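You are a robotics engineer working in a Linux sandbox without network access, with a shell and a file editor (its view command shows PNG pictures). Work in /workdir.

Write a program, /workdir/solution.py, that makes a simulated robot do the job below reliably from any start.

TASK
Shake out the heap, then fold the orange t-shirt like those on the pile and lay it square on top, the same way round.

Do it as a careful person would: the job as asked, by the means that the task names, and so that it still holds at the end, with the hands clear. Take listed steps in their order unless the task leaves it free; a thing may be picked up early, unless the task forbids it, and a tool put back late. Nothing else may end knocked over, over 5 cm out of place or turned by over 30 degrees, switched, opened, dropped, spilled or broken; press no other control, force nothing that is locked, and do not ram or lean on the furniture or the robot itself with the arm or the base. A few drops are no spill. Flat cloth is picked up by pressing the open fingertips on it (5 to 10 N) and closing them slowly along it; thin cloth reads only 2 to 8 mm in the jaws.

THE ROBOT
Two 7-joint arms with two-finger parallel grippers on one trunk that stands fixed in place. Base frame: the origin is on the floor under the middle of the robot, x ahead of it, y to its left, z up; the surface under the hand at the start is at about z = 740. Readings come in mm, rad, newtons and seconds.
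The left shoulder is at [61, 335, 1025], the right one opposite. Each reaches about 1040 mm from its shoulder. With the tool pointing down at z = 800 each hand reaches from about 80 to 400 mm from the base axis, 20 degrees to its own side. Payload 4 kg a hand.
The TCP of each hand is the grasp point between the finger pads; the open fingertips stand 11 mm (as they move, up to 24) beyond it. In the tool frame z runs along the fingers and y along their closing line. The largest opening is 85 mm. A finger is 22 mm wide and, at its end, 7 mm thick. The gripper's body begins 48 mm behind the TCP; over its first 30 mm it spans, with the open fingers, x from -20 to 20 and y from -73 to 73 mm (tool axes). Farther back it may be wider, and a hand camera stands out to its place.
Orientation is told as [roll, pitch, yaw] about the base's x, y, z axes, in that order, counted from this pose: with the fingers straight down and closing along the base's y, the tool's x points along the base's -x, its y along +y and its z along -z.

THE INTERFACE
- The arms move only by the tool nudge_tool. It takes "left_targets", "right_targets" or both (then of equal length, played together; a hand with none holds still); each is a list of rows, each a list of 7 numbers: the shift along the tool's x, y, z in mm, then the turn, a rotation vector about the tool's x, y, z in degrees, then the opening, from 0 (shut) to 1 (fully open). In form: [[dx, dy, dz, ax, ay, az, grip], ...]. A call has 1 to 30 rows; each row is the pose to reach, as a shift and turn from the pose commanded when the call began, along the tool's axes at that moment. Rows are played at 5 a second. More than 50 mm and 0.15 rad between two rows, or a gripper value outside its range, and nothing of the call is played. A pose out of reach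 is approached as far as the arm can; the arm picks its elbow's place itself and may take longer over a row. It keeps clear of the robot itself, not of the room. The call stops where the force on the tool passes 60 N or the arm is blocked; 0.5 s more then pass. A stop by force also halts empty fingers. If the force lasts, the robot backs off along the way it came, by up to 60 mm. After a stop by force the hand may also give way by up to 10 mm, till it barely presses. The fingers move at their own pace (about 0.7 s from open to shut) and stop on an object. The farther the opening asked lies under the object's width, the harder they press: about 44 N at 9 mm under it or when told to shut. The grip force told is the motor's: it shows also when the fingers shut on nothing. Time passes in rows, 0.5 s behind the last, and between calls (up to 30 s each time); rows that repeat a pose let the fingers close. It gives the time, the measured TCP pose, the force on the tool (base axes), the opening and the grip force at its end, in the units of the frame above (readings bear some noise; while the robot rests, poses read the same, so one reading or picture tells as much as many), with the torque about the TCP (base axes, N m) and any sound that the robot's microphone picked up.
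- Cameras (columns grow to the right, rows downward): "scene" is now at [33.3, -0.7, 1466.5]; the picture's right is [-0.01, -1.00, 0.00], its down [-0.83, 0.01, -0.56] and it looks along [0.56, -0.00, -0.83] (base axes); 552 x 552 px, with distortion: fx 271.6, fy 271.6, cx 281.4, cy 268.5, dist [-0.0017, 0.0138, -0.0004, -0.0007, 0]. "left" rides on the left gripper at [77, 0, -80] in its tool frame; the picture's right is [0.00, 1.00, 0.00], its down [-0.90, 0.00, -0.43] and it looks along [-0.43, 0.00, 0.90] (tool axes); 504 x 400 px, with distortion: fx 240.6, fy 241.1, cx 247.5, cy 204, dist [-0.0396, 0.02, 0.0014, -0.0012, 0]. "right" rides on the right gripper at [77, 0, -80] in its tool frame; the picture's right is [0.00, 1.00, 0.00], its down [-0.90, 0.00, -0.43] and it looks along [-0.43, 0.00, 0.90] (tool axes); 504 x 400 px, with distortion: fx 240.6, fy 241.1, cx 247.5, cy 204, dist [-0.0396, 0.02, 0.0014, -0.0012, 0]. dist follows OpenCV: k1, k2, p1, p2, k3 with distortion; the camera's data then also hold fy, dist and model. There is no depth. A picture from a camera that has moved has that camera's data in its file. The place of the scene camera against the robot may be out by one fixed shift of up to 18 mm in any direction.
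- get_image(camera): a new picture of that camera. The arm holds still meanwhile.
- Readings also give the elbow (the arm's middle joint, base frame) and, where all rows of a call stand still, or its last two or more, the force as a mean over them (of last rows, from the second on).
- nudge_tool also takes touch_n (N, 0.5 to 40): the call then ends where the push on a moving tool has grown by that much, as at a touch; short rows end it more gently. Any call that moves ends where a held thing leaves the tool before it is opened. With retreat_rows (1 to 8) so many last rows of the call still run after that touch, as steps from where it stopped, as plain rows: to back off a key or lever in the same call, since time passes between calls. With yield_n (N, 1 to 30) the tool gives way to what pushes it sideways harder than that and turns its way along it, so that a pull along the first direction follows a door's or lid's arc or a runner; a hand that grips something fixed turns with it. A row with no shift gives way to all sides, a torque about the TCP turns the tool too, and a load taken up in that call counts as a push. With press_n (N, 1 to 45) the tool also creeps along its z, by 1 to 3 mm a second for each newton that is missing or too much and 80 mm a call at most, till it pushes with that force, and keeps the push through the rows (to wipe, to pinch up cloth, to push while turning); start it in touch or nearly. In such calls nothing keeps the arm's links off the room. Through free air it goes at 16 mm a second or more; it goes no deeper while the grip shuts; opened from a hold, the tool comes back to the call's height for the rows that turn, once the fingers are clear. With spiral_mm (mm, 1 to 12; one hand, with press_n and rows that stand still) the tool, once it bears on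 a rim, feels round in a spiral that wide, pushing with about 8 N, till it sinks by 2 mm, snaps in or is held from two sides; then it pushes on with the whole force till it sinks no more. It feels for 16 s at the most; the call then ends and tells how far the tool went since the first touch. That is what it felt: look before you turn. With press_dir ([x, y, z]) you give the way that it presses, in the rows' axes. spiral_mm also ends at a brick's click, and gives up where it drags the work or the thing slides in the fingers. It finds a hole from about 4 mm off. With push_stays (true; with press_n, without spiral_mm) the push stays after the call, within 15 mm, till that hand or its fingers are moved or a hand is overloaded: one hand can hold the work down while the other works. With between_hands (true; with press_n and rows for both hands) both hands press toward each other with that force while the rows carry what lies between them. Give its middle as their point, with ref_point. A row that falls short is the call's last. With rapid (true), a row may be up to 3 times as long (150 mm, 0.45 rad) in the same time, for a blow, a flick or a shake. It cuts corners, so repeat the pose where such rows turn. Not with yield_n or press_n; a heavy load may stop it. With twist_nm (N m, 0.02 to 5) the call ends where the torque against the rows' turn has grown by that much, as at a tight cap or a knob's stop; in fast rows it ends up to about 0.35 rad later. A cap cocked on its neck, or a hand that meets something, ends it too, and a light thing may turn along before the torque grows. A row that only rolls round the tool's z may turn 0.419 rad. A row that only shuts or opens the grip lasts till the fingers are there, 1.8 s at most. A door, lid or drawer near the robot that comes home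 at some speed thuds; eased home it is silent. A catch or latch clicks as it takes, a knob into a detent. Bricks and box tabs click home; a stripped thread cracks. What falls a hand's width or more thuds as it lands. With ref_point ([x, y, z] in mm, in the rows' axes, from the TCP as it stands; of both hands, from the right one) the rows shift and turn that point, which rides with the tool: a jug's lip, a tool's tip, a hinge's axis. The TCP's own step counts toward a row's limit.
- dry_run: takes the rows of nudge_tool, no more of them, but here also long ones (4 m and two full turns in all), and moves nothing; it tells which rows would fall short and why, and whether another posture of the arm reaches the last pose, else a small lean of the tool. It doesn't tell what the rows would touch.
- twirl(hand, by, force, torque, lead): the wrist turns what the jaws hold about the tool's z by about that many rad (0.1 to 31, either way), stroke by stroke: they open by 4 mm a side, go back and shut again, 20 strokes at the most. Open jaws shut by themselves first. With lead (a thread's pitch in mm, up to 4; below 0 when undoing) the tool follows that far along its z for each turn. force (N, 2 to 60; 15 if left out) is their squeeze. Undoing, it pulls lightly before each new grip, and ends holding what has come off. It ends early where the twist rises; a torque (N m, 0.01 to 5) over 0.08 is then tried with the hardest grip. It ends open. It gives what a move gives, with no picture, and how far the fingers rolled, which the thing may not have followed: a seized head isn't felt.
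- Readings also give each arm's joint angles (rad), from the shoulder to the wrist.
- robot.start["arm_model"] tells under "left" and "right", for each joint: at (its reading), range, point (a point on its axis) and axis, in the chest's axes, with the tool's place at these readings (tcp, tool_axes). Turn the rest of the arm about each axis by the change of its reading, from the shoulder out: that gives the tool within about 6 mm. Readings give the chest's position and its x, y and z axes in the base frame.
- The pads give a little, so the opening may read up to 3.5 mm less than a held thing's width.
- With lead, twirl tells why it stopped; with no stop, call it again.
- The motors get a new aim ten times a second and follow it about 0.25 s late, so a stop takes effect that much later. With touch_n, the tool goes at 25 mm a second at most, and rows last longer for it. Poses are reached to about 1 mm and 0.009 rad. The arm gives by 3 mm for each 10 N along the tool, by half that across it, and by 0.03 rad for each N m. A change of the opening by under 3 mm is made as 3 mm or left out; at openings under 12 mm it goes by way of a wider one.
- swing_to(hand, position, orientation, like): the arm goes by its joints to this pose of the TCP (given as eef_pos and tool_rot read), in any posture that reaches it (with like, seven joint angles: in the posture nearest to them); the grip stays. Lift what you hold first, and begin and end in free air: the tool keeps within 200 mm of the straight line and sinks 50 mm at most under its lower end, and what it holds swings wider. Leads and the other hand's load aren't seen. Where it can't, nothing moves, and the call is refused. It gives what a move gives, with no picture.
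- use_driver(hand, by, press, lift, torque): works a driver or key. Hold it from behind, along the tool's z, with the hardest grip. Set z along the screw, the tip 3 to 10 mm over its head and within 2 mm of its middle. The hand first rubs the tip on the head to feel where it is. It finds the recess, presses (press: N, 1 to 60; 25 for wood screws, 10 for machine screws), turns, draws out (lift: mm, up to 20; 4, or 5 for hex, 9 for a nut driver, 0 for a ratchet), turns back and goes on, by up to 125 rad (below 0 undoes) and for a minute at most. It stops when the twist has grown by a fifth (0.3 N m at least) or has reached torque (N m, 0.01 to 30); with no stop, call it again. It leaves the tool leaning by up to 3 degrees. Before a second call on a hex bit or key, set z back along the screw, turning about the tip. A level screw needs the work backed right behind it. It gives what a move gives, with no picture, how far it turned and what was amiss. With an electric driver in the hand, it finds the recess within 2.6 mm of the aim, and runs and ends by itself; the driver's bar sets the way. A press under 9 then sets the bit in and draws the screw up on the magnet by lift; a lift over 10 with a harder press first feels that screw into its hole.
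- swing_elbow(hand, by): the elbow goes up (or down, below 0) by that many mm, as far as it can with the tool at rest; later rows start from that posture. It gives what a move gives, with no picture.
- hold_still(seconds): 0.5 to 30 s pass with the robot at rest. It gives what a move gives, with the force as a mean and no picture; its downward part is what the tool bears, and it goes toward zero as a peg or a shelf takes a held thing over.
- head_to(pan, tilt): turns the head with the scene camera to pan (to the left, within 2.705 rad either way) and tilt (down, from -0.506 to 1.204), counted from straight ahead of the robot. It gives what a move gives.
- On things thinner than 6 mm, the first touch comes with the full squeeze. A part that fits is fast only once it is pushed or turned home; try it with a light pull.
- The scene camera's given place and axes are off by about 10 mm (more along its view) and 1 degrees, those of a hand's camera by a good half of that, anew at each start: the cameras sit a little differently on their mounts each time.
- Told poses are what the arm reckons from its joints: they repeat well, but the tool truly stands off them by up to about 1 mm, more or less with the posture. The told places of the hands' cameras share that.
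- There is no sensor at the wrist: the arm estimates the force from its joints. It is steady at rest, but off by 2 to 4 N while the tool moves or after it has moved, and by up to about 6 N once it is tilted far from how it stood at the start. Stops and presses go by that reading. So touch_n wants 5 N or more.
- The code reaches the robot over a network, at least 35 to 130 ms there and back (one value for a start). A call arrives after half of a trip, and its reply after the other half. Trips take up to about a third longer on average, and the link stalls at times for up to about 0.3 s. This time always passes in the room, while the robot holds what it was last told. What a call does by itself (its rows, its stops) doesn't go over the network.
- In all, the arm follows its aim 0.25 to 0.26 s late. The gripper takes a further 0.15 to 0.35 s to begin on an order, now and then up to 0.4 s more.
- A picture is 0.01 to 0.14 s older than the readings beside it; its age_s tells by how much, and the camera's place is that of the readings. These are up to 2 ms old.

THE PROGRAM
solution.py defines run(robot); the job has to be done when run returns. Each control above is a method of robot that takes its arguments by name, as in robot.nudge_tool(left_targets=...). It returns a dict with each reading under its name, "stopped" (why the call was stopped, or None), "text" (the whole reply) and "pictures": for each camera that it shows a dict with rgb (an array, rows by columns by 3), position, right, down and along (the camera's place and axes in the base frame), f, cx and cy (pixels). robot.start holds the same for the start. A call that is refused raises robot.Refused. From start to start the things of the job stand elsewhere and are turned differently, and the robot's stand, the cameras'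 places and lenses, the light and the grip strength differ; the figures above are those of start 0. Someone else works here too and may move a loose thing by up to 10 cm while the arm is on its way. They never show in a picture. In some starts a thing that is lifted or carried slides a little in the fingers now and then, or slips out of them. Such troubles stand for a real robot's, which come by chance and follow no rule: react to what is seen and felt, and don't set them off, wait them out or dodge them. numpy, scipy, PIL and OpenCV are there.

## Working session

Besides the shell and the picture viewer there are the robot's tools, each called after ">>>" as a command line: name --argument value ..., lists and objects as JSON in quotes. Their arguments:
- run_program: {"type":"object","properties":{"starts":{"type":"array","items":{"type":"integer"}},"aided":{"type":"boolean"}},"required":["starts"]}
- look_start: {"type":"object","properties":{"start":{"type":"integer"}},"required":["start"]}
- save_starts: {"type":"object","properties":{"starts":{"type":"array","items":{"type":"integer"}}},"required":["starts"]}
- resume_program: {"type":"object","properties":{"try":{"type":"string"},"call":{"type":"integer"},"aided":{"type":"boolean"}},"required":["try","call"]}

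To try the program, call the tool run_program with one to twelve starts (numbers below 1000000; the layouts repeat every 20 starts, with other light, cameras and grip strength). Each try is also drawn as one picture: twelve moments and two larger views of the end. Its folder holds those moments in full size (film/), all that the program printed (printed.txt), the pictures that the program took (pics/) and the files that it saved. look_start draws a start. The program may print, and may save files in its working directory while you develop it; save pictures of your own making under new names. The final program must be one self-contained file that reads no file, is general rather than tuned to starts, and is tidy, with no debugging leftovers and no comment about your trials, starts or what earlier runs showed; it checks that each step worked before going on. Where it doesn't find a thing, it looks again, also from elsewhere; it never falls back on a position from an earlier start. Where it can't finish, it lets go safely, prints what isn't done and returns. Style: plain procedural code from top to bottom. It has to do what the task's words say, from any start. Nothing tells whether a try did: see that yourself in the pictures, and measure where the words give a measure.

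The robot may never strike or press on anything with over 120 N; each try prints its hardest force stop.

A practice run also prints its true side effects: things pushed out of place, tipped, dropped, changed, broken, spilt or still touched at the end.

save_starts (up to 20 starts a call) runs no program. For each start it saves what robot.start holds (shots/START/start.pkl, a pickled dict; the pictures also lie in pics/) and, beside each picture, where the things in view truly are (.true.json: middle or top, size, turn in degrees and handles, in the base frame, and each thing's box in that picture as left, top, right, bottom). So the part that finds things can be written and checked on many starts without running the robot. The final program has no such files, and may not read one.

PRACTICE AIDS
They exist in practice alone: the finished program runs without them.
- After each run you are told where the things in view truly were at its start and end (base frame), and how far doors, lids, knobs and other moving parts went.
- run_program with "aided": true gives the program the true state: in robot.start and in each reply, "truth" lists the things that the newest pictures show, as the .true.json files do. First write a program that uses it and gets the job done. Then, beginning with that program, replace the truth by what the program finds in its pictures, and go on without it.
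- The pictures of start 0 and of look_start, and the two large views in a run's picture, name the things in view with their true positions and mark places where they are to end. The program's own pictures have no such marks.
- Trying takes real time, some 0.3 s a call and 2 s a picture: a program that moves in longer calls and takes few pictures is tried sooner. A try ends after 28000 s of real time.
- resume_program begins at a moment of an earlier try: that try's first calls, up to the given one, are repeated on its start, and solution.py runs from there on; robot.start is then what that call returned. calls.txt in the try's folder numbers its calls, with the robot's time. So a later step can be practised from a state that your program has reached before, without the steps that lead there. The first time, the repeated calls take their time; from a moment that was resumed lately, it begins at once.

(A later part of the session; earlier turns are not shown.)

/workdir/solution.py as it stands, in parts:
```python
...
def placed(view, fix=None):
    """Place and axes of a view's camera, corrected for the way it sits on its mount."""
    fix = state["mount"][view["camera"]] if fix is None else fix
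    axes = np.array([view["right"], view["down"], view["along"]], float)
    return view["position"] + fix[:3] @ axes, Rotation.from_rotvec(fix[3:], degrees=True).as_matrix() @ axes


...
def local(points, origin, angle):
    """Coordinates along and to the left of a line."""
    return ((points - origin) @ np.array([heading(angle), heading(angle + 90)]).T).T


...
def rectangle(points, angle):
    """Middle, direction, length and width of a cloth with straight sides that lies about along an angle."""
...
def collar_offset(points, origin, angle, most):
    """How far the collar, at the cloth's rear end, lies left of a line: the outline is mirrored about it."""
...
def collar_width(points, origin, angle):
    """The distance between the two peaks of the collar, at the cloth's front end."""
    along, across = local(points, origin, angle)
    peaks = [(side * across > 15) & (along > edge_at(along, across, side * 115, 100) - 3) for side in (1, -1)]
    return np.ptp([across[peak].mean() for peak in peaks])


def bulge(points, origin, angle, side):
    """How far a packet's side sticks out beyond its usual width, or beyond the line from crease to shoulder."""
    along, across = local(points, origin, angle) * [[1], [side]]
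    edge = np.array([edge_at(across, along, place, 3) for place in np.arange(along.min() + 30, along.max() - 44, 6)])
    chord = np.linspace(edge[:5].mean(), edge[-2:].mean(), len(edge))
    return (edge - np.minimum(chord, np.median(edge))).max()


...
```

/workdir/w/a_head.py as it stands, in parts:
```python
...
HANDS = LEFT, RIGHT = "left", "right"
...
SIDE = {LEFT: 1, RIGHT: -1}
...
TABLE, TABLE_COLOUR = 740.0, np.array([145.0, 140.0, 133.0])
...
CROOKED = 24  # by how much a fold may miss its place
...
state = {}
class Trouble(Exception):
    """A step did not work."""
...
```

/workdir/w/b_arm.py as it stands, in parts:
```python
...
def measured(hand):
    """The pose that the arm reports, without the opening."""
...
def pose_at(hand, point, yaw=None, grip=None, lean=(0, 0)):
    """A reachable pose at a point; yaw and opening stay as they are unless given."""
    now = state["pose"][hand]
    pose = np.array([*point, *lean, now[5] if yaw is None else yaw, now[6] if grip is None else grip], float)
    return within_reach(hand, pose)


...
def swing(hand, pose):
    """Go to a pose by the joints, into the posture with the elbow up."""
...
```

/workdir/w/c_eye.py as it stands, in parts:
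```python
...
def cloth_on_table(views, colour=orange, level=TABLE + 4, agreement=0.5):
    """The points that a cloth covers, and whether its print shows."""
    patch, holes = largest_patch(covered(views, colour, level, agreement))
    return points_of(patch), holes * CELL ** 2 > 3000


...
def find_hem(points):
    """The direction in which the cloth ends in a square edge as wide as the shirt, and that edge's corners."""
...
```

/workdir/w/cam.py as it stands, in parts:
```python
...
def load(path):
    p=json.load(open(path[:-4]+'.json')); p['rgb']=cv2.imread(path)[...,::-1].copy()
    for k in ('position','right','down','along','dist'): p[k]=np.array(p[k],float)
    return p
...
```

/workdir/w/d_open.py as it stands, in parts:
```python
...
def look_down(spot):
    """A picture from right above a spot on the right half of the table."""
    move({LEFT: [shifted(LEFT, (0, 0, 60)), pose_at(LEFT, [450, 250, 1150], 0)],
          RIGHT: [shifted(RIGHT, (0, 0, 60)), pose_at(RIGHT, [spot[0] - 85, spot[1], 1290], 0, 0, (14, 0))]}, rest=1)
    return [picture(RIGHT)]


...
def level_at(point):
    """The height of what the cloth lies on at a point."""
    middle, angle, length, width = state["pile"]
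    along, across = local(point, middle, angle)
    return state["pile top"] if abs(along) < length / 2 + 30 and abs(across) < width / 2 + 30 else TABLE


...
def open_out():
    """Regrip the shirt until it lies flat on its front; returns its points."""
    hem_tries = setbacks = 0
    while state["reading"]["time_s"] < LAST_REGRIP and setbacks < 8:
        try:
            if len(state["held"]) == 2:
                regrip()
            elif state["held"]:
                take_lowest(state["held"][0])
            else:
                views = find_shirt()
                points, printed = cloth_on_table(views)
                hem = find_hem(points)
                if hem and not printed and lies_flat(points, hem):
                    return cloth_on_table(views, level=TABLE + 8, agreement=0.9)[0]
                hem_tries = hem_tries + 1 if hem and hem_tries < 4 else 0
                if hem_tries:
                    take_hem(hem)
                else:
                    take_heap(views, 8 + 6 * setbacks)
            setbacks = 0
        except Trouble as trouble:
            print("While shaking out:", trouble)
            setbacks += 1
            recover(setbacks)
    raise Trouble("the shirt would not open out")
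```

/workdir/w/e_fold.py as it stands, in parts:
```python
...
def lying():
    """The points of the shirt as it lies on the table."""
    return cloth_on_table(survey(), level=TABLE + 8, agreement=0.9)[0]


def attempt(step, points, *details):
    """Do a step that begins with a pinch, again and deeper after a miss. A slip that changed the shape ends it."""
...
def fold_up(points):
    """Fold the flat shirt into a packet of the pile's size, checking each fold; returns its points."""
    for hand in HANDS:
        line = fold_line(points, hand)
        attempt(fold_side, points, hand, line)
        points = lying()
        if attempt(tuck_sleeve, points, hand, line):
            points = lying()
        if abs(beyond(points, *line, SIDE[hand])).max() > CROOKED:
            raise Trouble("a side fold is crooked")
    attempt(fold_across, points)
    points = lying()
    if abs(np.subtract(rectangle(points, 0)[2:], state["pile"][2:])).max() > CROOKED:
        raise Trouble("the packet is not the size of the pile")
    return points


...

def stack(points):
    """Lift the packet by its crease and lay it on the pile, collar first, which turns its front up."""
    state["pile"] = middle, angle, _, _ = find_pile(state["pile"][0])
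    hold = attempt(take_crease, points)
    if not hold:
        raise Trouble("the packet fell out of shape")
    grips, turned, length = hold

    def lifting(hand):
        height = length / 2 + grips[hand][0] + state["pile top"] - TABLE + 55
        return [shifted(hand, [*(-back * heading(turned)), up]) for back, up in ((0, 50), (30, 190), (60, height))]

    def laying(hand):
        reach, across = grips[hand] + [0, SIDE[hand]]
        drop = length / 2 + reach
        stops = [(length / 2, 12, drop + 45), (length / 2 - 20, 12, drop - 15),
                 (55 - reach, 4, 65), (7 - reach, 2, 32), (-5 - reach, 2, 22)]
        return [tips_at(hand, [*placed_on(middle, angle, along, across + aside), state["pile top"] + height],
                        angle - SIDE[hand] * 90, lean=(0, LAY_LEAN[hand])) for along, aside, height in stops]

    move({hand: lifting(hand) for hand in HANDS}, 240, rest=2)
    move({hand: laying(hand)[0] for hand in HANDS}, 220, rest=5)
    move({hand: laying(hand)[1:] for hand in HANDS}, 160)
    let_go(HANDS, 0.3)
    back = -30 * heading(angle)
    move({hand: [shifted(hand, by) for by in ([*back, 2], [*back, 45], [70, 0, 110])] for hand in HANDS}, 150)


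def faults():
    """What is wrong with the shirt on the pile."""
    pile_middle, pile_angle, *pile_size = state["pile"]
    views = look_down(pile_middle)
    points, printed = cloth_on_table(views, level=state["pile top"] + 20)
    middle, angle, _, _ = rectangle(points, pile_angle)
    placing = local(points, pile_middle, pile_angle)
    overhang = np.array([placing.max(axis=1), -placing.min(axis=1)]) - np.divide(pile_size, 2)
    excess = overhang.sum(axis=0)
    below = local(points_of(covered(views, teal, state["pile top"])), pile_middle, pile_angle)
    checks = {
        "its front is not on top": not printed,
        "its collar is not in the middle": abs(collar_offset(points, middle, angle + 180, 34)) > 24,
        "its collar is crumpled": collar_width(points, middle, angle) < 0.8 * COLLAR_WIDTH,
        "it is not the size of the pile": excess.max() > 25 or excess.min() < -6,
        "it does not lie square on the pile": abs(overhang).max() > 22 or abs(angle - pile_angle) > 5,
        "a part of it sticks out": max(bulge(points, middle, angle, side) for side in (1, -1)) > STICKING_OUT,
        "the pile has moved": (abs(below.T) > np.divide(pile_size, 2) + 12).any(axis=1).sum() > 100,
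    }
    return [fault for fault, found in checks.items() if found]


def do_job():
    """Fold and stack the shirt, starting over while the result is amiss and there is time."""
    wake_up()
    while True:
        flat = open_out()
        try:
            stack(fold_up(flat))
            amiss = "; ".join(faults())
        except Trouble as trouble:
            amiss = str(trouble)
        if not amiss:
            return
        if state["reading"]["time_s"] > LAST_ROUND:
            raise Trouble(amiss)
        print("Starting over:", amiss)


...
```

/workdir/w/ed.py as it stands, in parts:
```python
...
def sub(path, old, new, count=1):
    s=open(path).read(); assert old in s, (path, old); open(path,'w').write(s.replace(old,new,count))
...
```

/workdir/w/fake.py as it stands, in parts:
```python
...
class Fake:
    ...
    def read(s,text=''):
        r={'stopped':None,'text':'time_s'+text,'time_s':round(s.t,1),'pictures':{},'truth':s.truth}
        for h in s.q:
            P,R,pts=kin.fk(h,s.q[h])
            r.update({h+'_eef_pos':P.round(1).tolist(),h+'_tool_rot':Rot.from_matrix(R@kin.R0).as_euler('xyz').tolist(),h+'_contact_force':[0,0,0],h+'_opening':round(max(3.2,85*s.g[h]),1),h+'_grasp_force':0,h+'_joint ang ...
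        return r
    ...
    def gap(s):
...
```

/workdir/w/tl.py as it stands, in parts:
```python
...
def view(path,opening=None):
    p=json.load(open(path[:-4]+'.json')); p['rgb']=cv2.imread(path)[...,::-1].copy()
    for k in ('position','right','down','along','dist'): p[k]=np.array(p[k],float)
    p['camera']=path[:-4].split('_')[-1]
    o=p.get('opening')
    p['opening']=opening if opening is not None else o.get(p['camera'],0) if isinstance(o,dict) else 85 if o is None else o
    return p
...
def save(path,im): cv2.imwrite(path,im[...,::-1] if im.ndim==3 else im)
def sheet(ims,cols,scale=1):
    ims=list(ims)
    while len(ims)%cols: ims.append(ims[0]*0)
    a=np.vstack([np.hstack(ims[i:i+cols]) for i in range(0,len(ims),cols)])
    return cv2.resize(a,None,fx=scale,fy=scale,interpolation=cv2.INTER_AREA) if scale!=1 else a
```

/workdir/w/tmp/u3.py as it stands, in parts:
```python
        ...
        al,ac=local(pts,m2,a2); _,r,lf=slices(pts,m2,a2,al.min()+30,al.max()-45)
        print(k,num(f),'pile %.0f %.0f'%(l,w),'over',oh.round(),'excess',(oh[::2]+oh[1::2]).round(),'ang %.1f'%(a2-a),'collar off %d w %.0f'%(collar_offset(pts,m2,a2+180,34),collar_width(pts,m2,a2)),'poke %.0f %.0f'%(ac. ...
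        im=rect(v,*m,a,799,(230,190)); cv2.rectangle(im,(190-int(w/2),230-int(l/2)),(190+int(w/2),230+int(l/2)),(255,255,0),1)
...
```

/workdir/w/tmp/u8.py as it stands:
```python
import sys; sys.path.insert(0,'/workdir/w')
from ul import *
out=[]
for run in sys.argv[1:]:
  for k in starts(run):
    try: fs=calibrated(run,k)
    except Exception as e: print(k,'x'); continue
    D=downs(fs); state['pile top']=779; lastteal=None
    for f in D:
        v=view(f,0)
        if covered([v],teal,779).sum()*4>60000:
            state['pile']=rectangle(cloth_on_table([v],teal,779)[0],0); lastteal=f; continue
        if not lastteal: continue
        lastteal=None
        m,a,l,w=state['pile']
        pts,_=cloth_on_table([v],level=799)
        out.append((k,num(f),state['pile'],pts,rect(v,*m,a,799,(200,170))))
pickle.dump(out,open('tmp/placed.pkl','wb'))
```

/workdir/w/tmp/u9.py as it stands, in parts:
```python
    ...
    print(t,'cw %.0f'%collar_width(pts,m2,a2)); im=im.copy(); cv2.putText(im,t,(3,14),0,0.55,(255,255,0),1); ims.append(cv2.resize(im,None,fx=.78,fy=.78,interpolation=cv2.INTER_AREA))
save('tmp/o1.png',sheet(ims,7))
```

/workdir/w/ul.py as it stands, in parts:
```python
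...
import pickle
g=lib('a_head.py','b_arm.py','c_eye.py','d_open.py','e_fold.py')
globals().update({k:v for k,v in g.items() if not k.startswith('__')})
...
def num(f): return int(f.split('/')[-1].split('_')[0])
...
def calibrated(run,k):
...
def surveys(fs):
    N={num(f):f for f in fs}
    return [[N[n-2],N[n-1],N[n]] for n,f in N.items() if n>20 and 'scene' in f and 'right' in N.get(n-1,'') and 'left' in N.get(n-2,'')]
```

>>> run_program --starts '[100,101,102,104,107,108,109,111,112,116,117,119]' --aided false

```text
start 100: the program ran to its end; ended at 973 s after 514 calls; force stops 0; side effects: none; picture: runs/020_start100/film.png
truly, at the start (base frame, mm): orange t-shirt middle [454.0, -54.0, 784.0], its own corners (two of the hem, then the upper outer ends) [[547.0, -47.0, 743.0], [443.0, -73.0, 742.0], [534.0, 71.0, 752.0], [522.0, -114.0, 741.0]], the middle of its top edge [344.0, -23.0, 744.0], 12% lying open; folded teal t-shirt middle [468.0, -407.0, 769.0], turned -81.0 degrees; folded black t-shirt middle [482.0, -391.0, 749.0], turned -84.0 degrees
truly, at the end (base frame, mm): orange t-shirt middle [464.0, -397.0, 794.0], its own corners (two of the hem, then the upper outer ends) [[547.0, -290.0, 785.0], [582.0, -475.0, 781.0], [560.0, -421.0, 783.0], [562.0, -302.0, 787.0]], the middle of its top edge [665.0, -379.0, 780.0], 30% lying open; screen spray middle [290.0, 456.0, 795.0], turned -90.0 degrees
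Starting over: it is not the size of the pile
Starting over: a part of it sticks out
While shaking out: a pinch caught no cloth
Not done: a part of it sticks out

start 101: the program ran to its end; ended at 270 s after 146 calls; force stops 0; side effects: none; picture: runs/020_start101/film.png
truly, at the start (base frame, mm): orange t-shirt middle [454.0, -54.0, 784.0], its own corners (two of the hem, then the upper outer ends) [[547.0, -47.0, 743.0], [443.0, -73.0, 742.0], [534.0, 71.0, 752.0], [522.0, -114.0, 741.0]], the middle of its top edge [344.0, -23.0, 744.0], 12% lying open; folded teal t-shirt middle [409.0, -481.0, 769.0], turned -98.0 degrees; folded black t-shirt middle [425.0, -481.0, 749.0], turned -101.0 degrees
truly, at the end (base frame, mm): orange t-shirt middle [393.0, -487.0, 795.0], its own corners (two of the hem, then the upper outer ends) [[514.0, -458.0, 791.0], [503.0, -565.0, 784.0], [424.0, -583.0, 804.0], [481.0, -506.0, 809.0]], the middle of its top edge [571.0, -522.0, 781.0], 27% lying open; screen spray middle [290.0, 456.0, 795.0], turned -90.0 degrees
The shirt is folded and lies on the pile.

start 102: the program ran to its end; ended at 957 s after 503 calls; force stops 0; side effects: none; picture: runs/020_start102/film.png
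truly, at the start (base frame, mm): orange t-shirt middle [454.0, -54.0, 784.0], its own corners (two of the hem, then the upper outer ends) [[547.0, -47.0, 743.0], [443.0, -73.0, 742.0], [534.0, 71.0, 752.0], [522.0, -114.0, 741.0]], the middle of its top edge [344.0, -23.0, 744.0], 12% lying open; folded teal t-shirt middle [423.0, -502.0, 769.0], turned -99.0 degrees; folded black t-shirt middle [439.0, -501.0, 749.0], turned -101.0 degrees
truly, at the end (base frame, mm): orange t-shirt middle [408.0, -498.0, 793.0], its own corners (two of the hem, then the upper outer ends) [[541.0, -485.0, 791.0], [536.0, -563.0, 783.0], [493.0, -572.0, 794.0], [503.0, -410.0, 800.0]], the middle of its top edge [592.0, -539.0, 781.0], 27% lying open; screen spray middle [290.0, 456.0, 795.0], turned -90.0 degrees
Starting over: a part of it sticks out
While shaking out: the shirt slipped out of the fingers
Starting over: it is not the size of the pile; it does not lie square on the pile; a part of it sticks out
The shirt is folded and lies on the pile.

start 104: the program ran to its end; ended at 264 s after 140 calls; force stops 0; side effects: none; picture: runs/020_start104/film.png
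truly, at the start (base frame, mm): orange t-shirt middle [437.0, -9.0, 784.0], its own corners (two of the hem, then the upper outer ends) [[343.0, -17.0, 743.0], [447.0, 9.0, 742.0], [356.0, -134.0, 752.0], [368.0, 50.0, 741.0]], the middle of its top edge [546.0, -41.0, 744.0], 12% lying open; folded teal t-shirt middle [485.0, -545.0, 769.0], turned -87.0 degrees; folded black t-shirt middle [501.0, -538.0, 749.0], turned -90.0 degrees
truly, at the end (base frame, mm): orange t-shirt middle [468.0, -549.0, 794.0], its own corners (two of the hem, then the upper outer ends) [[594.0, -500.0, 788.0], [583.0, -609.0, 788.0], [547.0, -613.0, 802.0], [539.0, -449.0, 795.0]], the middle of its top edge [658.0, -552.0, 781.0], 28% lying open; screen spray middle [290.0, 456.0, 795.0], turned -90.0 degrees
The shirt is folded and lies on the pile.

start 107: the program ran to its end; ended at 250 s after 138 calls; force stops 0; side effects: none; picture: runs/020_start107/film.png
truly, at the start (base frame, mm): orange t-shirt middle [437.0, -9.0, 784.0], its own corners (two of the hem, then the upper outer ends) [[343.0, -17.0, 743.0], [447.0, 9.0, 742.0], [356.0, -135.0, 752.0], [368.0, 50.0, 741.0]], the middle of its top edge [546.0, -41.0, 744.0], 12% lying open; putty pot middle [375.0, 483.0, 769.0], turned -90.0 degrees; screen spray middle [290.0, 456.0, 795.0], turned -90.0 degrees; cleaning caddy middle [383.0, 528.0, 752.0], turned -90.0 degrees; green cloth middle [705.0, 453.0, 758.0], its own corners [[766.0, 549.0, 743.0], [683.0, 481.0, 741.0], [622.0, 348.0, 741.0], [777.0, 475.0, 741.0]], 22% lying open; lens fluid bottle middle [380.0, 553.0, 774.0], turned -90.0 degrees; air blower middle [285.0, 523.0, 798.0], turned -90.0 degrees
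truly, at the end (base frame, mm): orange t-shirt middle [495.0, -507.0, 795.0], its own corners (two of the hem, then the upper outer ends) [[619.0, -488.0, 786.0], [593.0, -557.0, 789.0], [572.0, -583.0, 809.0], [571.0, -458.0, 805.0]], the middle of its top edge [666.0, -522.0, 781.0], 27% lying open; screen spray middle [290.0, 456.0, 795.0], turned -90.0 degrees
The shirt is folded and lies on the pile.

start 108: the program ran to its end; ended at 359 s after 181 calls; force stops 0; side effects: none; picture: runs/020_start108/film.png
truly, at the start (base frame, mm): orange t-shirt middle [454.0, -54.0, 784.0], its own corners (two of the hem, then the upper outer ends) [[547.0, -47.0, 743.0], [443.0, -73.0, 742.0], [534.0, 71.0, 752.0], [522.0, -114.0, 741.0]], the middle of its top edge [344.0, -23.0, 744.0], 12% lying open; folded teal t-shirt middle [506.0, -469.0, 769.0], turned -94.0 degrees; folded black t-shirt middle [523.0, -471.0, 749.0], turned -96.0 degrees
truly, at the end (base frame, mm): orange t-shirt middle [502.0, -468.0, 794.0], its own corners (two of the hem, then the upper outer ends) [[633.0, -426.0, 792.0], [610.0, -556.0, 797.0], [583.0, -530.0, 797.0], [582.0, -388.0, 812.0]], the middle of its top edge [689.0, -489.0, 781.0], 28% lying open; screen spray middle [290.0, 456.0, 795.0], turned -90.0 degrees
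The shirt is folded and lies on the pile.

start 109: the program ran to its end; ended at 301 s after 154 calls; force stops 0; side effects: none; picture: runs/020_start109/film.png
truly, at the start (base frame, mm): orange t-shirt middle [454.0, -54.0, 784.0], its own corners (two of the hem, then the upper outer ends) [[547.0, -47.0, 743.0], [443.0, -73.0, 742.0], [534.0, 71.0, 752.0], [522.0, -114.0, 741.0]], the middle of its top edge [344.0, -23.0, 744.0], 12% lying open; putty pot middle [375.0, 483.0, 769.0], turned -90.0 degrees; screen spray middle [290.0, 456.0, 795.0], turned -90.0 degrees; green cloth middle [705.0, 453.0, 758.0], its own corners [[765.0, 550.0, 743.0], [683.0, 481.0, 741.0], [622.0, 349.0, 741.0], [777.0, 475.0, 741.0]], 22% lying open; cleaning caddy middle [383.0, 528.0, 752.0], turned -90.0 degrees
truly, at the end (base frame, mm): orange t-shirt middle [480.0, -547.0, 795.0], its own corners (two of the hem, then the upper outer ends) [[597.0, -506.0, 792.0], [595.0, -596.0, 793.0], [512.0, -594.0, 796.0], [545.0, -504.0, 797.0]], the middle of its top edge [662.0, -557.0, 781.0], 27% lying open; screen spray middle [290.0, 456.0, 795.0], turned -90.0 degrees; putty pot middle [375.0, 483.0, 769.0], turned -90.0 degrees
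The shirt is folded and lies on the pile.

start 111: the program ran to its end; ended at 279 s after 148 calls; force stops 0; side effects: none; picture: runs/020_start111/film.png
truly, at the start (base frame, mm): orange t-shirt middle [454.0, -54.0, 784.0], its own corners (two of the hem, then the upper outer ends) [[547.0, -47.0, 743.0], [443.0, -73.0, 742.0], [534.0, 71.0, 752.0], [522.0, -114.0, 741.0]], the middle of its top edge [344.0, -23.0, 744.0], 12% lying open
truly, at the end (base frame, mm): orange t-shirt middle [434.0, -533.0, 793.0], its own corners (two of the hem, then the upper outer ends) [[560.0, -475.0, 786.0], [562.0, -616.0, 806.0], [520.0, -624.0, 802.0], [509.0, -490.0, 790.0]], the middle of its top edge [619.0, -517.0, 781.0], 28% lying open; screen spray middle [290.0, 456.0, 795.0], turned -90.0 degrees
The shirt is folded and lies on the pile.

start 112: the program ran to its end; ended at 649 s after 341 calls; force stops 0; side effects: pressed on wallx- with the arm or base; picture: runs/020_start112/film.png
truly, at the start (base frame, mm): orange t-shirt middle [454.0, -54.0, 784.0], its own corners (two of the hem, then the upper outer ends) [[547.0, -47.0, 743.0], [443.0, -73.0, 742.0], [534.0, 71.0, 752.0], [522.0, -114.0, 741.0]], the middle of its top edge [344.0, -23.0, 744.0], 12% lying open; folded teal t-shirt middle [394.0, -401.0, 769.0], turned -86.0 degrees; folded black t-shirt middle [409.0, -393.0, 749.0], turned -89.0 degrees
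truly, at the end (base frame, mm): orange t-shirt middle [383.0, -404.0, 794.0], its own corners (two of the hem, then the upper outer ends) [[500.0, -343.0, 786.0], [505.0, -449.0, 793.0], [465.0, -496.0, 807.0], [444.0, -324.0, 790.0]], the middle of its top edge [560.0, -402.0, 781.0], 28% lying open; screen spray middle [290.0, 456.0, 795.0], turned -90.0 degrees
While folding: the shirt slipped out of the fingers
Starting over: an arm was stopped: stopped in row 2 (right hand): the arm was blocked (upper arm on something outside); the commanded pose is now the measured one
While shaking out: an arm was stopped: out of reach
While shaking out: an arm was stopped: out of reach
While shaking out: an arm was stopped: out of reach
While shaking out: an arm was stopped: out of reach
The shirt is folded and lies on the pile.

start 116: the program ran to its end; ended at 267 s after 139 calls; force stops 0; side effects: none; picture: runs/020_start116/film.png
truly, at the start (base frame, mm): orange t-shirt middle [437.0, -9.0, 784.0], its own corners (two of the hem, then the upper outer ends) [[343.0, -17.0, 743.0], [447.0, 9.0, 742.0], [356.0, -134.0, 752.0], [368.0, 50.0, 741.0]], the middle of its top edge [546.0, -41.0, 744.0], 12% lying open; folded teal t-shirt middle [504.0, -395.0, 769.0], turned -101.0 degrees; putty pot middle [375.0, 483.0, 769.0], turned -90.0 degrees; screen spray middle [290.0, 456.0, 795.0], turned -90.0 degrees; folded black t-shirt middle [519.0, -392.0, 749.0], turned -104.0 degrees; green cloth middle [705.0, 453.0, 758.0], its own corners [[765.0, 550.0, 743.0], [683.0, 481.0, 741.0], [622.0, 349.0, 741.0], [777.0, 475.0, 741.0]], 22% lying open; cleaning caddy middle [383.0, 528.0, 752.0], turned -90.0 degrees
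truly, at the end (base frame, mm): orange t-shirt middle [501.0, -394.0, 795.0], its own corners (two of the hem, then the upper outer ends) [[632.0, -370.0, 786.0], [616.0, -447.0, 789.0], [547.0, -480.0, 806.0], [593.0, -361.0, 802.0]], the middle of its top edge [683.0, -437.0, 781.0], 28% lying open; screen spray middle [290.0, 456.0, 795.0], turned -90.0 degrees
The shirt is folded and lies on the pile.

start 117: the program ran to its end; ended at 277 s after 147 calls; force stops 0; side effects: none; picture: runs/020_start117/film.png
truly, at the start (base frame, mm): orange t-shirt middle [453.0, -55.0, 784.0], its own corners (two of the hem, then the upper outer ends) [[547.0, -47.0, 743.0], [443.0, -73.0, 742.0], [534.0, 71.0, 752.0], [522.0, -114.0, 741.0]], the middle of its top edge [344.0, -23.0, 744.0], 12% lying open
truly, at the end (base frame, mm): orange t-shirt middle [399.0, -545.0, 796.0], its own corners (two of the hem, then the upper outer ends) [[535.0, -498.0, 786.0], [501.0, -585.0, 807.0], [454.0, -605.0, 798.0], [476.0, -495.0, 802.0]], the middle of its top edge [565.0, -544.0, 781.0], 25% lying open; screen spray middle [290.0, 456.0, 795.0], turned -90.0 degrees
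The shirt is folded and lies on the pile.

start 119: the program ran to its end; ended at 283 s after 144 calls; force stops 0; side effects: none; picture: runs/020_start119/film.png
truly, at the start (base frame, mm): orange t-shirt middle [454.0, -54.0, 784.0], its own corners (two of the hem, then the upper outer ends) [[547.0, -47.0, 743.0], [443.0, -73.0, 742.0], [534.0, 71.0, 752.0], [522.0, -114.0, 741.0]], the middle of its top edge [344.0, -23.0, 744.0], 12% lying open; folded teal t-shirt middle [484.0, -431.0, 769.0], turned -71.0 degrees; folded black t-shirt middle [495.0, -424.0, 749.0], turned -74.0 degrees
truly, at the end (base frame, mm): orange t-shirt middle [462.0, -440.0, 794.0], its own corners (two of the hem, then the upper outer ends) [[571.0, -347.0, 792.0], [588.0, -455.0, 793.0], [534.0, -510.0, 804.0], [535.0, -343.0, 797.0]], the middle of its top edge [640.0, -392.0, 781.0], 27% lying open; screen spray middle [290.0, 456.0, 795.0], turned -90.0 degrees
The shirt is folded and lies on the pile.
```

```bash
cd /workdir/w; diff ../solution.py old/020/solution.py && echo same; python3 tmp/u8.py 020; cat > tmp/u11.py <<'E'
import sys; sys.path.insert(0,'/workdir/w')
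from ul import *
ims=[]
for k,n,(m,a,l,w),pts,im in pickle.load(open('tmp/placed.pkl','rb')):
    m2,a2,l2,w2=rectangle(pts,a)
    al,ac=local(pts,m,a); oh=np.array([al.max(),-al.min(),ac.max(),-ac.min()])-np.repeat([l,w],2)/2
    b=[bulge(pts,m2,a2,s) for s in (1,-1)]
    print(k,n,'over',oh.round(),'excess',(oh[::2]+oh[1::2]).round(),'ang %.1f'%(a2-a),'collar off %d w %.0f'%(collar_offset(pts,m2,a2+180,34),collar_width(pts,m2,a2)),'bulge %.0f %.0f'%tuple(b))
    im=im.copy(); cv2.rectangle(im,(170-int(w/2),200-int(l/2)),(170+int(w/2),200+int(l/2)),(255,255,0),1)
    cv2.putText(im,'%d #%d b %.0f %.0f'%(k,n,*b),(3,14),0,0.55,(255,255,0),1); ims.append(im)
save('tmp/o1.png',sheet(ims,6))
E
python3 tmp/u11.py; cat /workdir/runs/020_start112/calls.txt | sed -n 120,215p | awk '{printf "%s:%s:%s  ",$1,$2,substr($4,1,5)}'
```

```text
same
100 171 over [ 9.  6. -5. -2.] excess [15. -7.] ang 0.9 collar off 14 w 138 bulge 6 5
100 365 over [13. 12. 11. -0.] excess [24. 11.] ang -1.7 collar off 6 w 144 bulge 18 6
100 541 over [16.  7. 14.  8.] excess [23. 22.] ang -3.4 collar off 2 w 138 bulge 18 5
101 171 over [ 6.  2. -3. 13.] excess [ 8. 10.] ang -1.3 collar off 6 w 142 bulge 7 6
102 171 over [14.  1.  3.  2.] excess [15.  5.] ang -0.6 collar off 10 w 135 bulge 9 16
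102 366 over [13.  1. 19. 36.] excess [14. 55.] ang 2.7 collar off -8 w 121 bulge 7 45
102 536 over [11.  2. -4.  4.] excess [14.  0.] ang -2.1 collar off 8 w 152 bulge 8 8
104 165 over [ 6.  8. -5. 14.] excess [14.  9.] ang -2.6 collar off 2 w 144 bulge 12 8
107 161 over [11. -8. 10.  5.] excess [ 3. 15.] ang 0.6 collar off -2 w 140 bulge 11 9
108 208 over [13. -4. -0.  4.] excess [9. 4.] ang -2.2 collar off -2 w 145 bulge 6 7
109 181 over [ 8.  6. -4.  8.] excess [14.  4.] ang -0.8 collar off 8 w 145 bulge 10 8
111 174 over [8. 7. 5. 3.] excess [14.  8.] ang 1.0 collar off 8 w 147 bulge 5 8
112 371 over [ 6. -1.  6.  4.] excess [5. 9.] ang 1.1 collar off 10 w 135 bulge 6 8
116 166 over [19. -7.  4.  0.] excess [13.  4.] ang 0.5 collar off 4 w 136 bulge 7 9
117 173 over [-3.  4.  1.  1.] excess [1. 3.] ang -0.4 collar off 4 w 136 bulge 8 9
119 169 over [ 3. 14.  1. -0.] excess [16.  0.] ang 0.1 collar off 10 w 144 bulge 7 10
120:235.5:nudge  121:238.2:nudge  122:238.3:get_i  123:238.4:get_i  124:238.6:get_i  125:241.3:nudge  126:243.3:nudge  127:246.8:nudge  128:250.7:nudge  129:250.8:get_i  130:250.9:get_i  131:252.0:nudge  132:252.2:get_i  133:252.3:get_i  134:253.4:nudge  135:253.5:get_i  136:253.6:get_i  137:254.8:nudge  138:256.3:nudge  139:257.7:nudge  140:259.1:nudge  141:261.2:nudge  142:261.4:get_i  143:261.5:get_i  144:261.6:get_i  145:264.0:nudge  146:264.1:get_i  147:267.9:nudge  148:269.3:nudge  149:273.3:nudge  150:276.5:nudge  151:281.1:nudge  152:285.3:nudge  153:286.5:nudge  154:291.8:nudge  155:295.9:nudge  156:304.2:swing  157:304.4:get_i  158:304.5:get_i  159:304.6:get_i  160:308.5:nudge  161:310.1:nudge  162:310.9:nudge  163:314.3:nudge  164:314.4:get_i  165:314.5:get_i  166:314.7:get_i  167:318.2:nudge  168:319.7:nudge  169:320.5:nudge  170:323.8:nudge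  171:327.5:swing  172:327.7:get_i  173:327.8:get_i  174:327.9:get_i  175:331.4:nudge  176:333.1:nudge  177:334.0:nudge  178:336.7:nudge  179:340.0:nudge  180:340.1:get_i  181:340.3:get_i  182:340.4:get_i  183:344.6:nudge  184:346.1:nudge  185:346.9:nudge  186:350.9:nudge  187:354.6:swing  188:354.8:get_i  189:354.9:get_i  190:355.0:get_i  191:357.1:nudge  192:358.6:nudge  193:362.0:nudge  194:364.4:nudge  195:367.2:nudge  196:372.2:nudge  197:372.3:get_i  198:374.6:nudge  199:374.7:get_i  200:377.0:nudge  201:380.2:nudge  202:383.6:nudge  203:389.1:nudge  204:390.1:nudge  205:393.5:nudge  206:393.6:get_i  207:397.1:nudge  208:398.7:nudge  209:401.6:nudge  210:401.7:get_i  211:404.0:nudge  212:407.1:nudge  213:410.5:nudge  214:413.6:nudge  215:414.4:nudge  
```

View /workdir/w/tmp/o1.png

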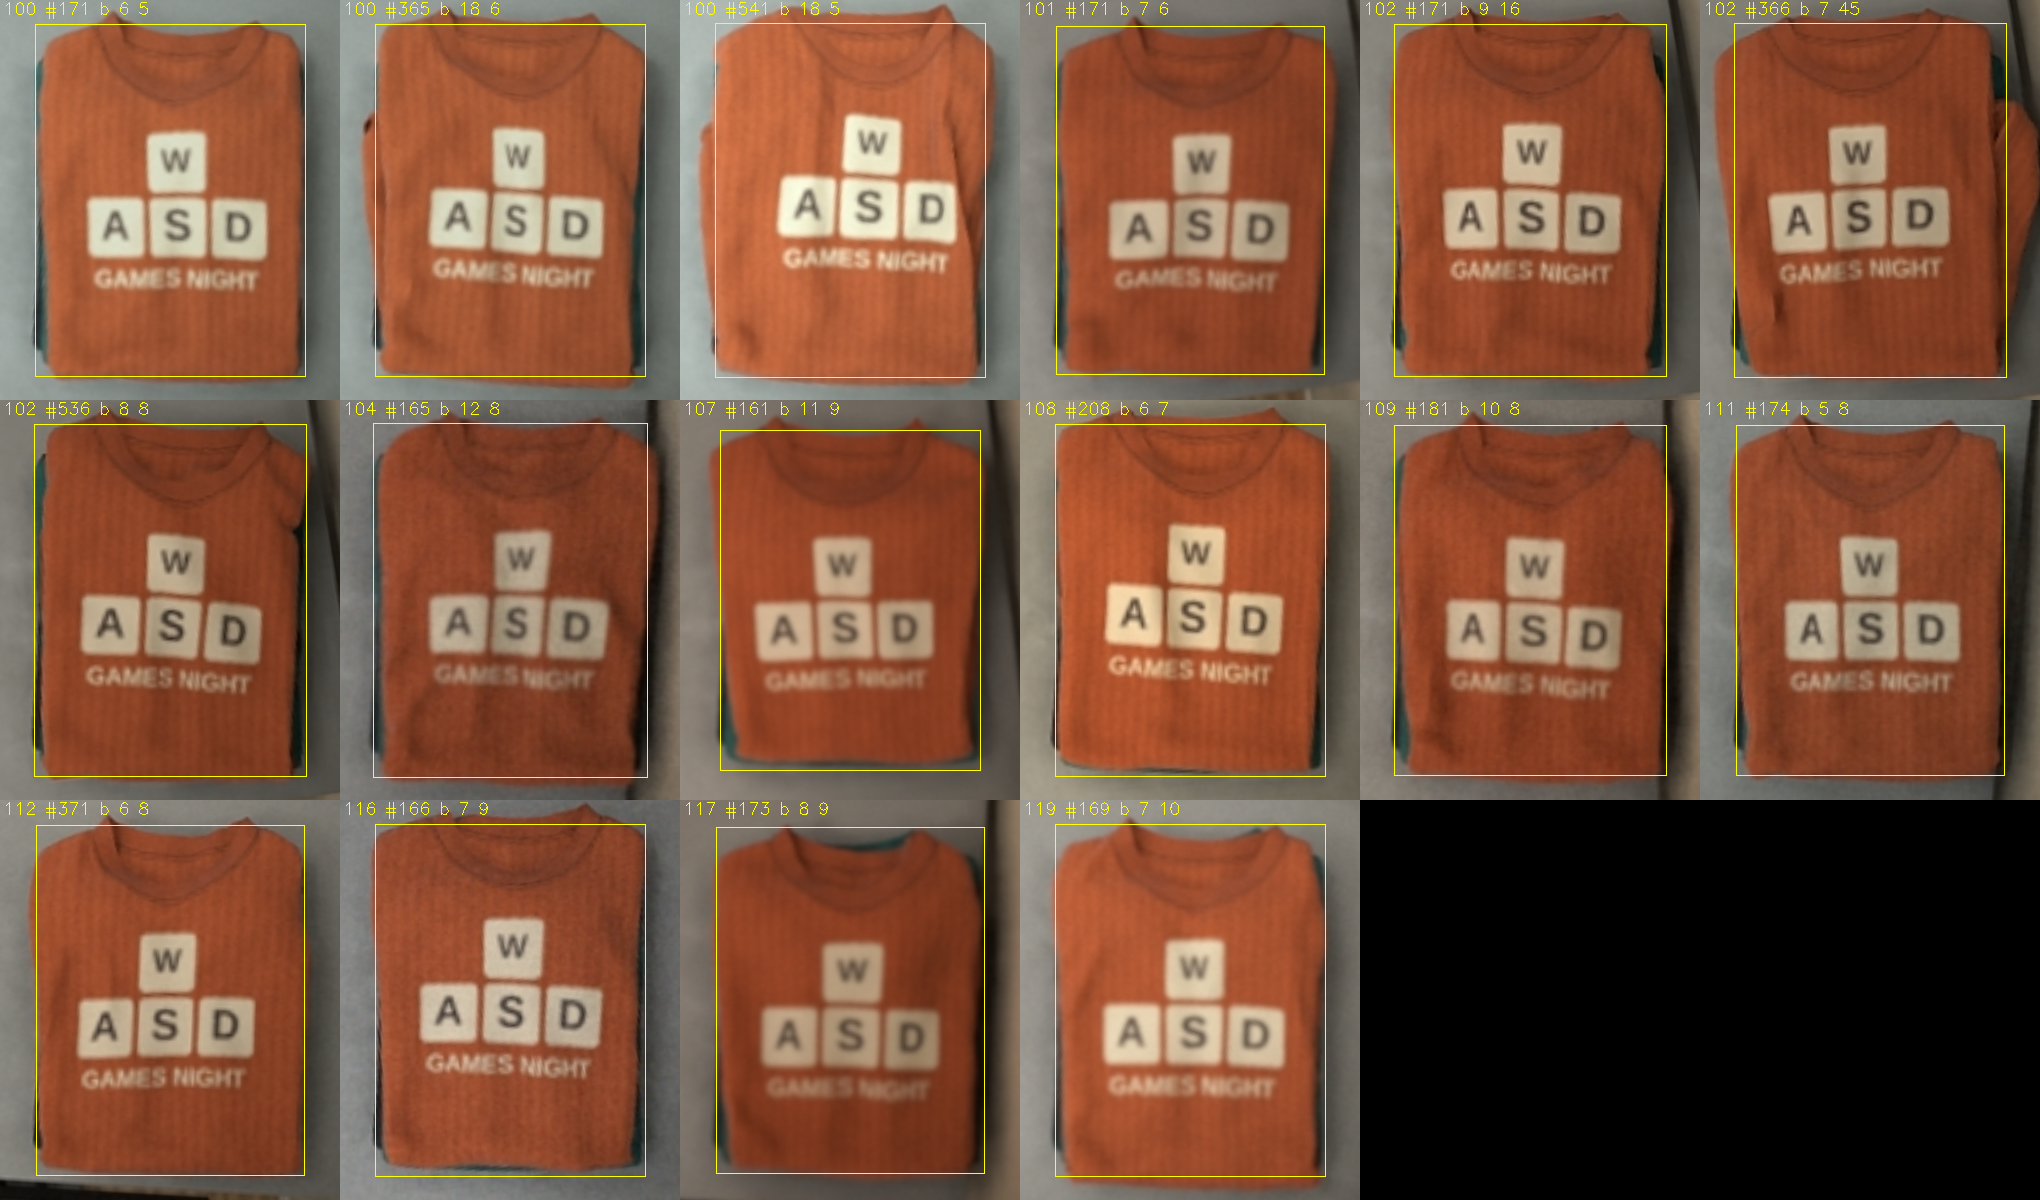

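View /workdir/runs/020_start112/film.png

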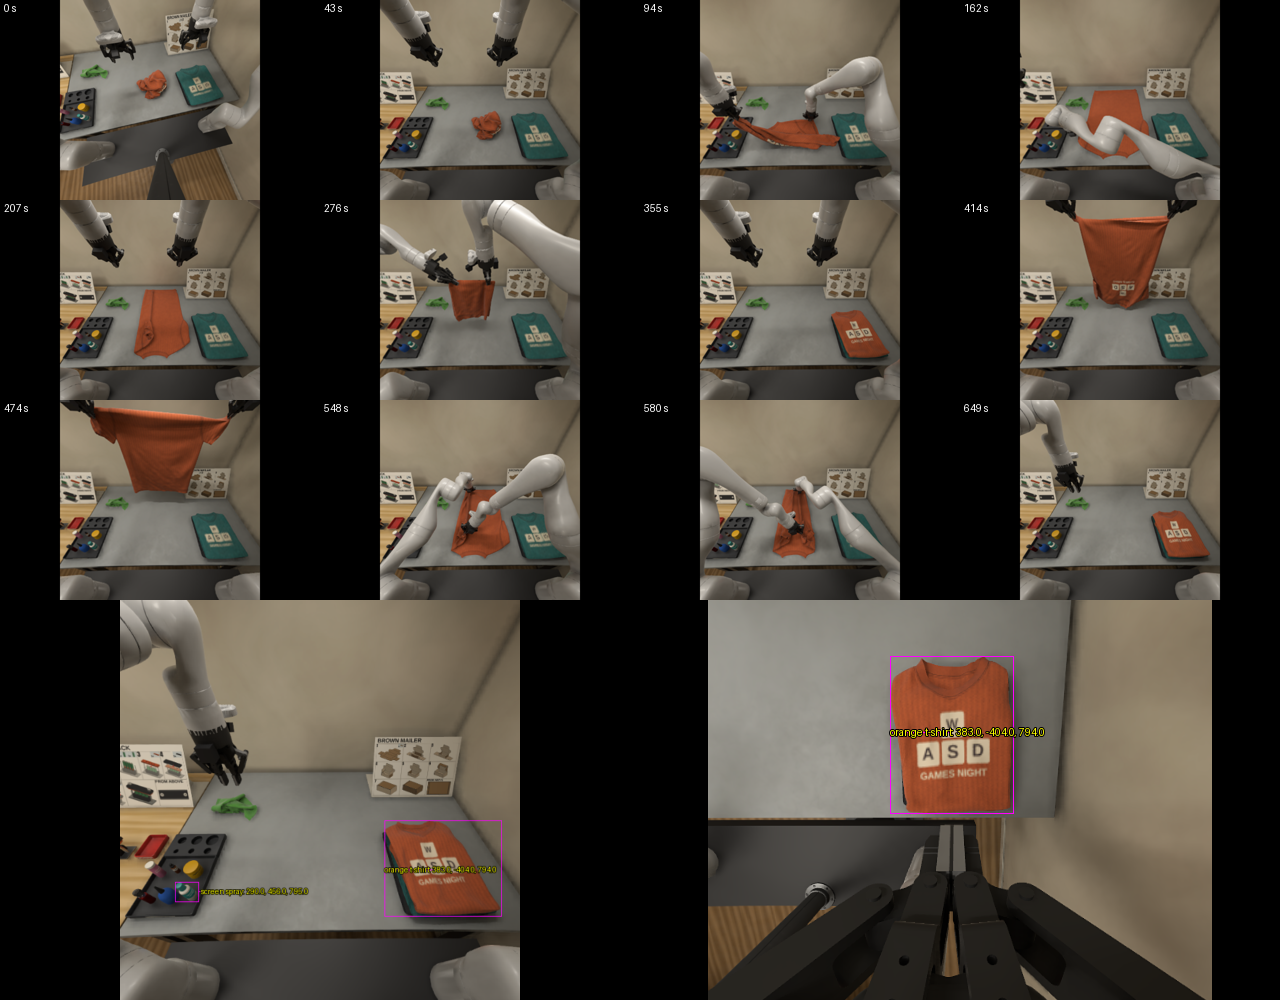

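```bash
cd /workdir/w; cat > tmp/u12.py <<'E'
import sys; sys.path.insert(0,'/workdir/w')
from ul import *
fs=calibrated('020',112); state['pile']=(np.array([391.8,-401]),4,350,270); state['pile top']=778
for s in surveys(fs):
    if 140<num(s[0])<225:
        pts,pr=cloth_on_table([view(f,0) for f in s]); print(num(s[0]),pts.mean(0),pr,find_hem(pts),level_at(pts.mean(0)))
print(repr({k:v.round(3).tolist() for k,v in state['mount'].items()})); print(repr({k:v.round(3).tolist() for k,v in state['gain'].items()}))
E
python3 tmp/u12.py | tee tmp/r112.txt
cat > tmp/e22.py <<'E'
import sys; sys.path.insert(0,'/workdir/w')
from ed import *
sub('d_open.py','                hem = find_hem(points)\n','                hem = level_at(points.mean(axis=0)) == TABLE and find_hem(points)\n')
sub('e_fold.py','def stack(points):','def stack():')
sub('e_fold.py','    hold = attempt(take_crease, points)\n','    hold = attempt(take_crease, lying())  # this look also resets the right elbow, which must keep off the wall\n')
sub('e_fold.py','checking each fold; returns its points."""','checking each fold."""')
sub('e_fold.py','''    points = lying()
    if abs(np.subtract(rectangle(points, 0)[2:], state["pile"][2:])).max() > CROOKED:
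        raise Trouble("the packet is not the size of the pile")
    return points
''','''    if abs(np.subtract(rectangle(lying(), 0)[2:], state["pile"][2:])).max() > CROOKED:
        raise Trouble("the packet is not the size of the pile")
''')
sub('e_fold.py','            stack(fold_up(flat))\n','            fold_up(flat)\n            stack()\n')
sub('e_fold.py','excess.min() < -6','excess.min() < -12')
E
python3 tmp/e22.py; ./mk a_head.py b_arm.py c_eye.py d_open.py e_fold.py; diff old/020/solution.py ../solution.py
cat > tmp/f12.py <<'E'
# stack() with the fake arm for every pile layout
import sys,os; sys.path.insert(0,'/workdir/w'); os.chdir('/workdir/w/tmp')
import numpy as np
from fake import Fake
G={}; exec(open('/workdir/solution.py').read(),G); globals().update({k:v for k,v in G.items() if not k.startswith('__')})
P=[(468,-407,9),(409,-481,-8),(423,-502,-9),(493,-452,10),(485,-545,3),(429,-512,1),(483,-487,12),(497,-506,-6),(506,-469,-4),(496,-541,1),(481,-508,1),(450,-528,6),(394,-401,4),(447,-470,10),(470,-463,-12),(476,-522,-2),(504,-395,-11),(415,-542,4),(496,-471,-16),(484,-431,19)]
for k,(x,y,a) in enumerate(P):
    r=Fake(0); log=[]
    real=r.nudge_tool
    def nudge(**kw):
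        o=real(**kw); log.append((o['text'][6:],o['right_joint angles'],o['right_elbow'],r.gap())); return o
    r.nudge_tool=nudge
    pile=(np.array([x,y]),a,350,270)
    state.update(robot=r,reading=r.start,pose={},held=[],pile=pile,lane=np.clip(y+470,68,85)); state['pile top']=778
    for h in HANDS: state['pose'][h]=np.r_[measured(h),1]
    for h in HANDS: swing(h,pose_at(h,[480,state['lane']+SIDE[h]*150,1280],0,0,(25,0)))
    al,ac=np.meshgrid(np.arange(-178,178,2),np.arange(-135,135,2)); pts=np.array([385,state['lane']])+np.c_[al.ravel(),ac.ravel()]
    G['cloth_on_table']=lambda *a,**k:(pts,True)
    G['find_pile']=lambda s:(look_down(s),pile)[1]
    stack()
    print(k,[(i,t) for i,(t,*_) in enumerate(log) if t],'j3',[q[2] for _,q,*_ in log],'elbow y',min(e[1] for _,_,e,_ in log),'gap',min(l[3] for l in log))
E
python3 tmp/f12.py
```

```text
146 [558.6  63.7] False None 740.0
167 [404.9  55.7] False None 740.0
184 [ 383.8 -429.1] True (106, [array([ 178., -344.]), array([ 542., -270.])]) 778
191 [ 383.8 -429.2] True (104, [array([ 178., -340.]), array([ 540., -264.])]) 778
199 [ 383.9 -428.4] True (102, [array([ 178., -342.]), array([ 540., -264.])]) 778
207 [ 383.9 -428.6] True (102, [array([ 178., -344.]), array([ 540., -264.])]) 778
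215 [ 384.7 -428.5] True (102, [array([ 180., -340.]), array([ 540., -266.])]) 778
{'left': [-1.153, 0.275, -7.139, -0.289, -0.156, -0.09], 'right': [2.827, 6.45, -3.121, 0.369, -0.073, -0.38], 'scene': [-2.7, 0.104, -7.725, 0.417, -0.265, -0.481]}
{'left': [1.017, 0.999, 0.992], 'right': [0.996, 0.983, 0.988], 'scene': [1.182, 1.179, 1.215]}
848c848
<                 hem = find_hem(points)
---
>                 hem = level_at(points.mean(axis=0)) == TABLE and find_hem(points)
1002c1002
<     """Fold the flat shirt into a packet of the pile's size, checking each fold; returns its points."""
---
>     """Fold the flat shirt into a packet of the pile's size, checking each fold."""
1012,1013c1012
<     points = lying()
<     if abs(np.subtract(rectangle(points, 0)[2:], state["pile"][2:])).max() > CROOKED:
---
>     if abs(np.subtract(rectangle(lying(), 0)[2:], state["pile"][2:])).max() > CROOKED:
1015d1013
<     return points
1034c1032
< def stack(points):
---
> def stack():
1037c1035
<     hold = attempt(take_crease, points)
---
>     hold = attempt(take_crease, lying())  # this look also resets the right elbow, which must keep off the wall
1076c1074
<         "it is not the size of the pile": excess.max() > 25 or excess.min() < -6,
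---
>         "it is not the size of the pile": excess.max() > 25 or excess.min() < -12,
1090c1088,1089
<             stack(fold_up(flat))
---
>             fold_up(flat)
>             stack()
0 [] j3 [0.41, -0.24, -0.44, -0.42, -0.42, -0.52, -0.46, -0.37, -0.37, -0.55] elbow y -454.0 gap (30, 'cam', 'cam')
1 [] j3 [0.67, -0.36, -0.54, -0.51, -0.52, -0.64, -0.5, -0.36, -0.36, -0.65] elbow y -466.0 gap (30, 'cam', 'cam')
2 [(6, '\nwall -552'), (7, '\nwall -552')] j3 [0.72, -0.3, -0.49, -0.47, -0.48, -0.59, -0.42, -0.31, -0.31, -0.55] elbow y -470.0 gap (30, 'cam', 'cam')
3 [] j3 [0.47, -0.17, -0.38, -0.37, -0.37, -0.46, -0.38, -0.32, -0.32, -0.46] elbow y -475.0 gap (30, 'cam', 'cam')
4 [(0, '\nwall -542'), (7, '\nwall -589'), (8, '\nwall -589'), (9, '\nwall -591')] j3 [0.67, -0.08, -0.31, -0.29, -0.3, -0.37, -0.22, -0.18, -0.18, -0.28] elbow y -494.0 gap (30, 'cam', 'cam')
5 [(7, '\nwall -551'), (8, '\nwall -551'), (9, '\nwall -552')] j3 [0.74, -0.29, -0.48, -0.46, -0.47, -0.57, -0.44, -0.35, -0.35, -0.55] elbow y -488.0 gap (30, 'cam', 'cam')
6 [(7, '\nwall -552'), (8, '\nwall -552'), (9, '\nwall -558')] j3 [0.56, -0.16, -0.37, -0.36, -0.36, -0.45, -0.37, -0.31, -0.31, -0.44] elbow y -493.0 gap (30, 'cam', 'cam')
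7 [(7, '\nwall -540')] j3 [0.57, -0.11, -0.33, -0.31, -0.32, -0.4, -0.23, -0.16, -0.16, -0.28] elbow y -460.0 gap (30, 'cam', 'cam')
8 [] j3 [0.48, -0.14, -0.36, -0.34, -0.35, -0.43, -0.29, -0.22, -0.22, -0.35] elbow y -451.0 gap (30, 'cam', 'cam')
9 [(7, '\nwall -580'), (8, '\nwall -580'), (9, '\nwall -581')] j3 [0.63, -0.05, -0.28, -0.27, -0.27, -0.34, -0.18, -0.14, -0.14, -0.23] elbow y -485.0 gap (30, 'cam', 'cam')
10 [(7, '\nwall -547'), (8, '\nwall -547'), (9, '\nwall -548')] j3 [0.61, -0.13, -0.35, -0.34, -0.34, -0.42, -0.28, -0.22, -0.22, -0.35] elbow y -477.0 gap (30, 'cam', 'cam')
11 [(7, '\nwall -579'), (8, '\nwall -579'), (9, '\nwall -582')] j3 [0.74, -0.17, -0.38, -0.36, -0.37, -0.46, -0.33, -0.26, -0.26, -0.4] elbow y -497.0 gap (30, 'cam', 'cam')
12 [] j3 [0.43, -0.31, -0.5, -0.47, -0.48, -0.59, -0.53, -0.33, -0.33, -0.66] elbow y -428.0 gap (30, 'cam', 'cam')
13 [] j3 [0.59, -0.26, -0.46, -0.44, -0.44, -0.54, -0.47, -0.38, -0.38, -0.57] elbow y -486.0 gap (30, 'cam', 'cam')
14 [] j3 [0.53, -0.22, -0.42, -0.4, -0.41, -0.5, -0.33, -0.24, -0.24, -0.42] elbow y -445.0 gap (30, 'cam', 'cam')
15 [(7, '\nwall -554'), (8, '\nwall -553'), (9, '\nwall -553')] j3 [0.65, -0.12, -0.34, -0.32, -0.33, -0.41, -0.25, -0.18, -0.18, -0.31] elbow y -475.0 gap (30, 'cam', 'cam')
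16 [] j3 [0.36, -0.16, -0.38, -0.36, -0.37, -0.45, -0.31, -0.24, -0.24, -0.39] elbow y -410.0 gap (30, 'cam', 'cam')
17 [(6, '\nwall -548'), (7, '\nwall -589'), (8, '\nwall -589'), (9, '\nwall -591')] j3 [0.87, -0.28, -0.47, -0.45, -0.46, -0.56, -0.43, -0.35, -0.35, -0.53] elbow y -506.0 gap (30, 'cam', 'cam')
18 [] j3 [0.5, -0.16, -0.37, -0.35, -0.36, -0.45, -0.25, -0.17, -0.17, -0.32] elbow y -444.0 gap (30, 'cam', 'cam')
19 [] j3 [0.44, -0.19, -0.4, -0.38, -0.39, -0.48, -0.45, -0.38, -0.38, -0.52] elbow y -483.0 gap (30, 'cam', 'cam')
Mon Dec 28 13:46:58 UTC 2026
```

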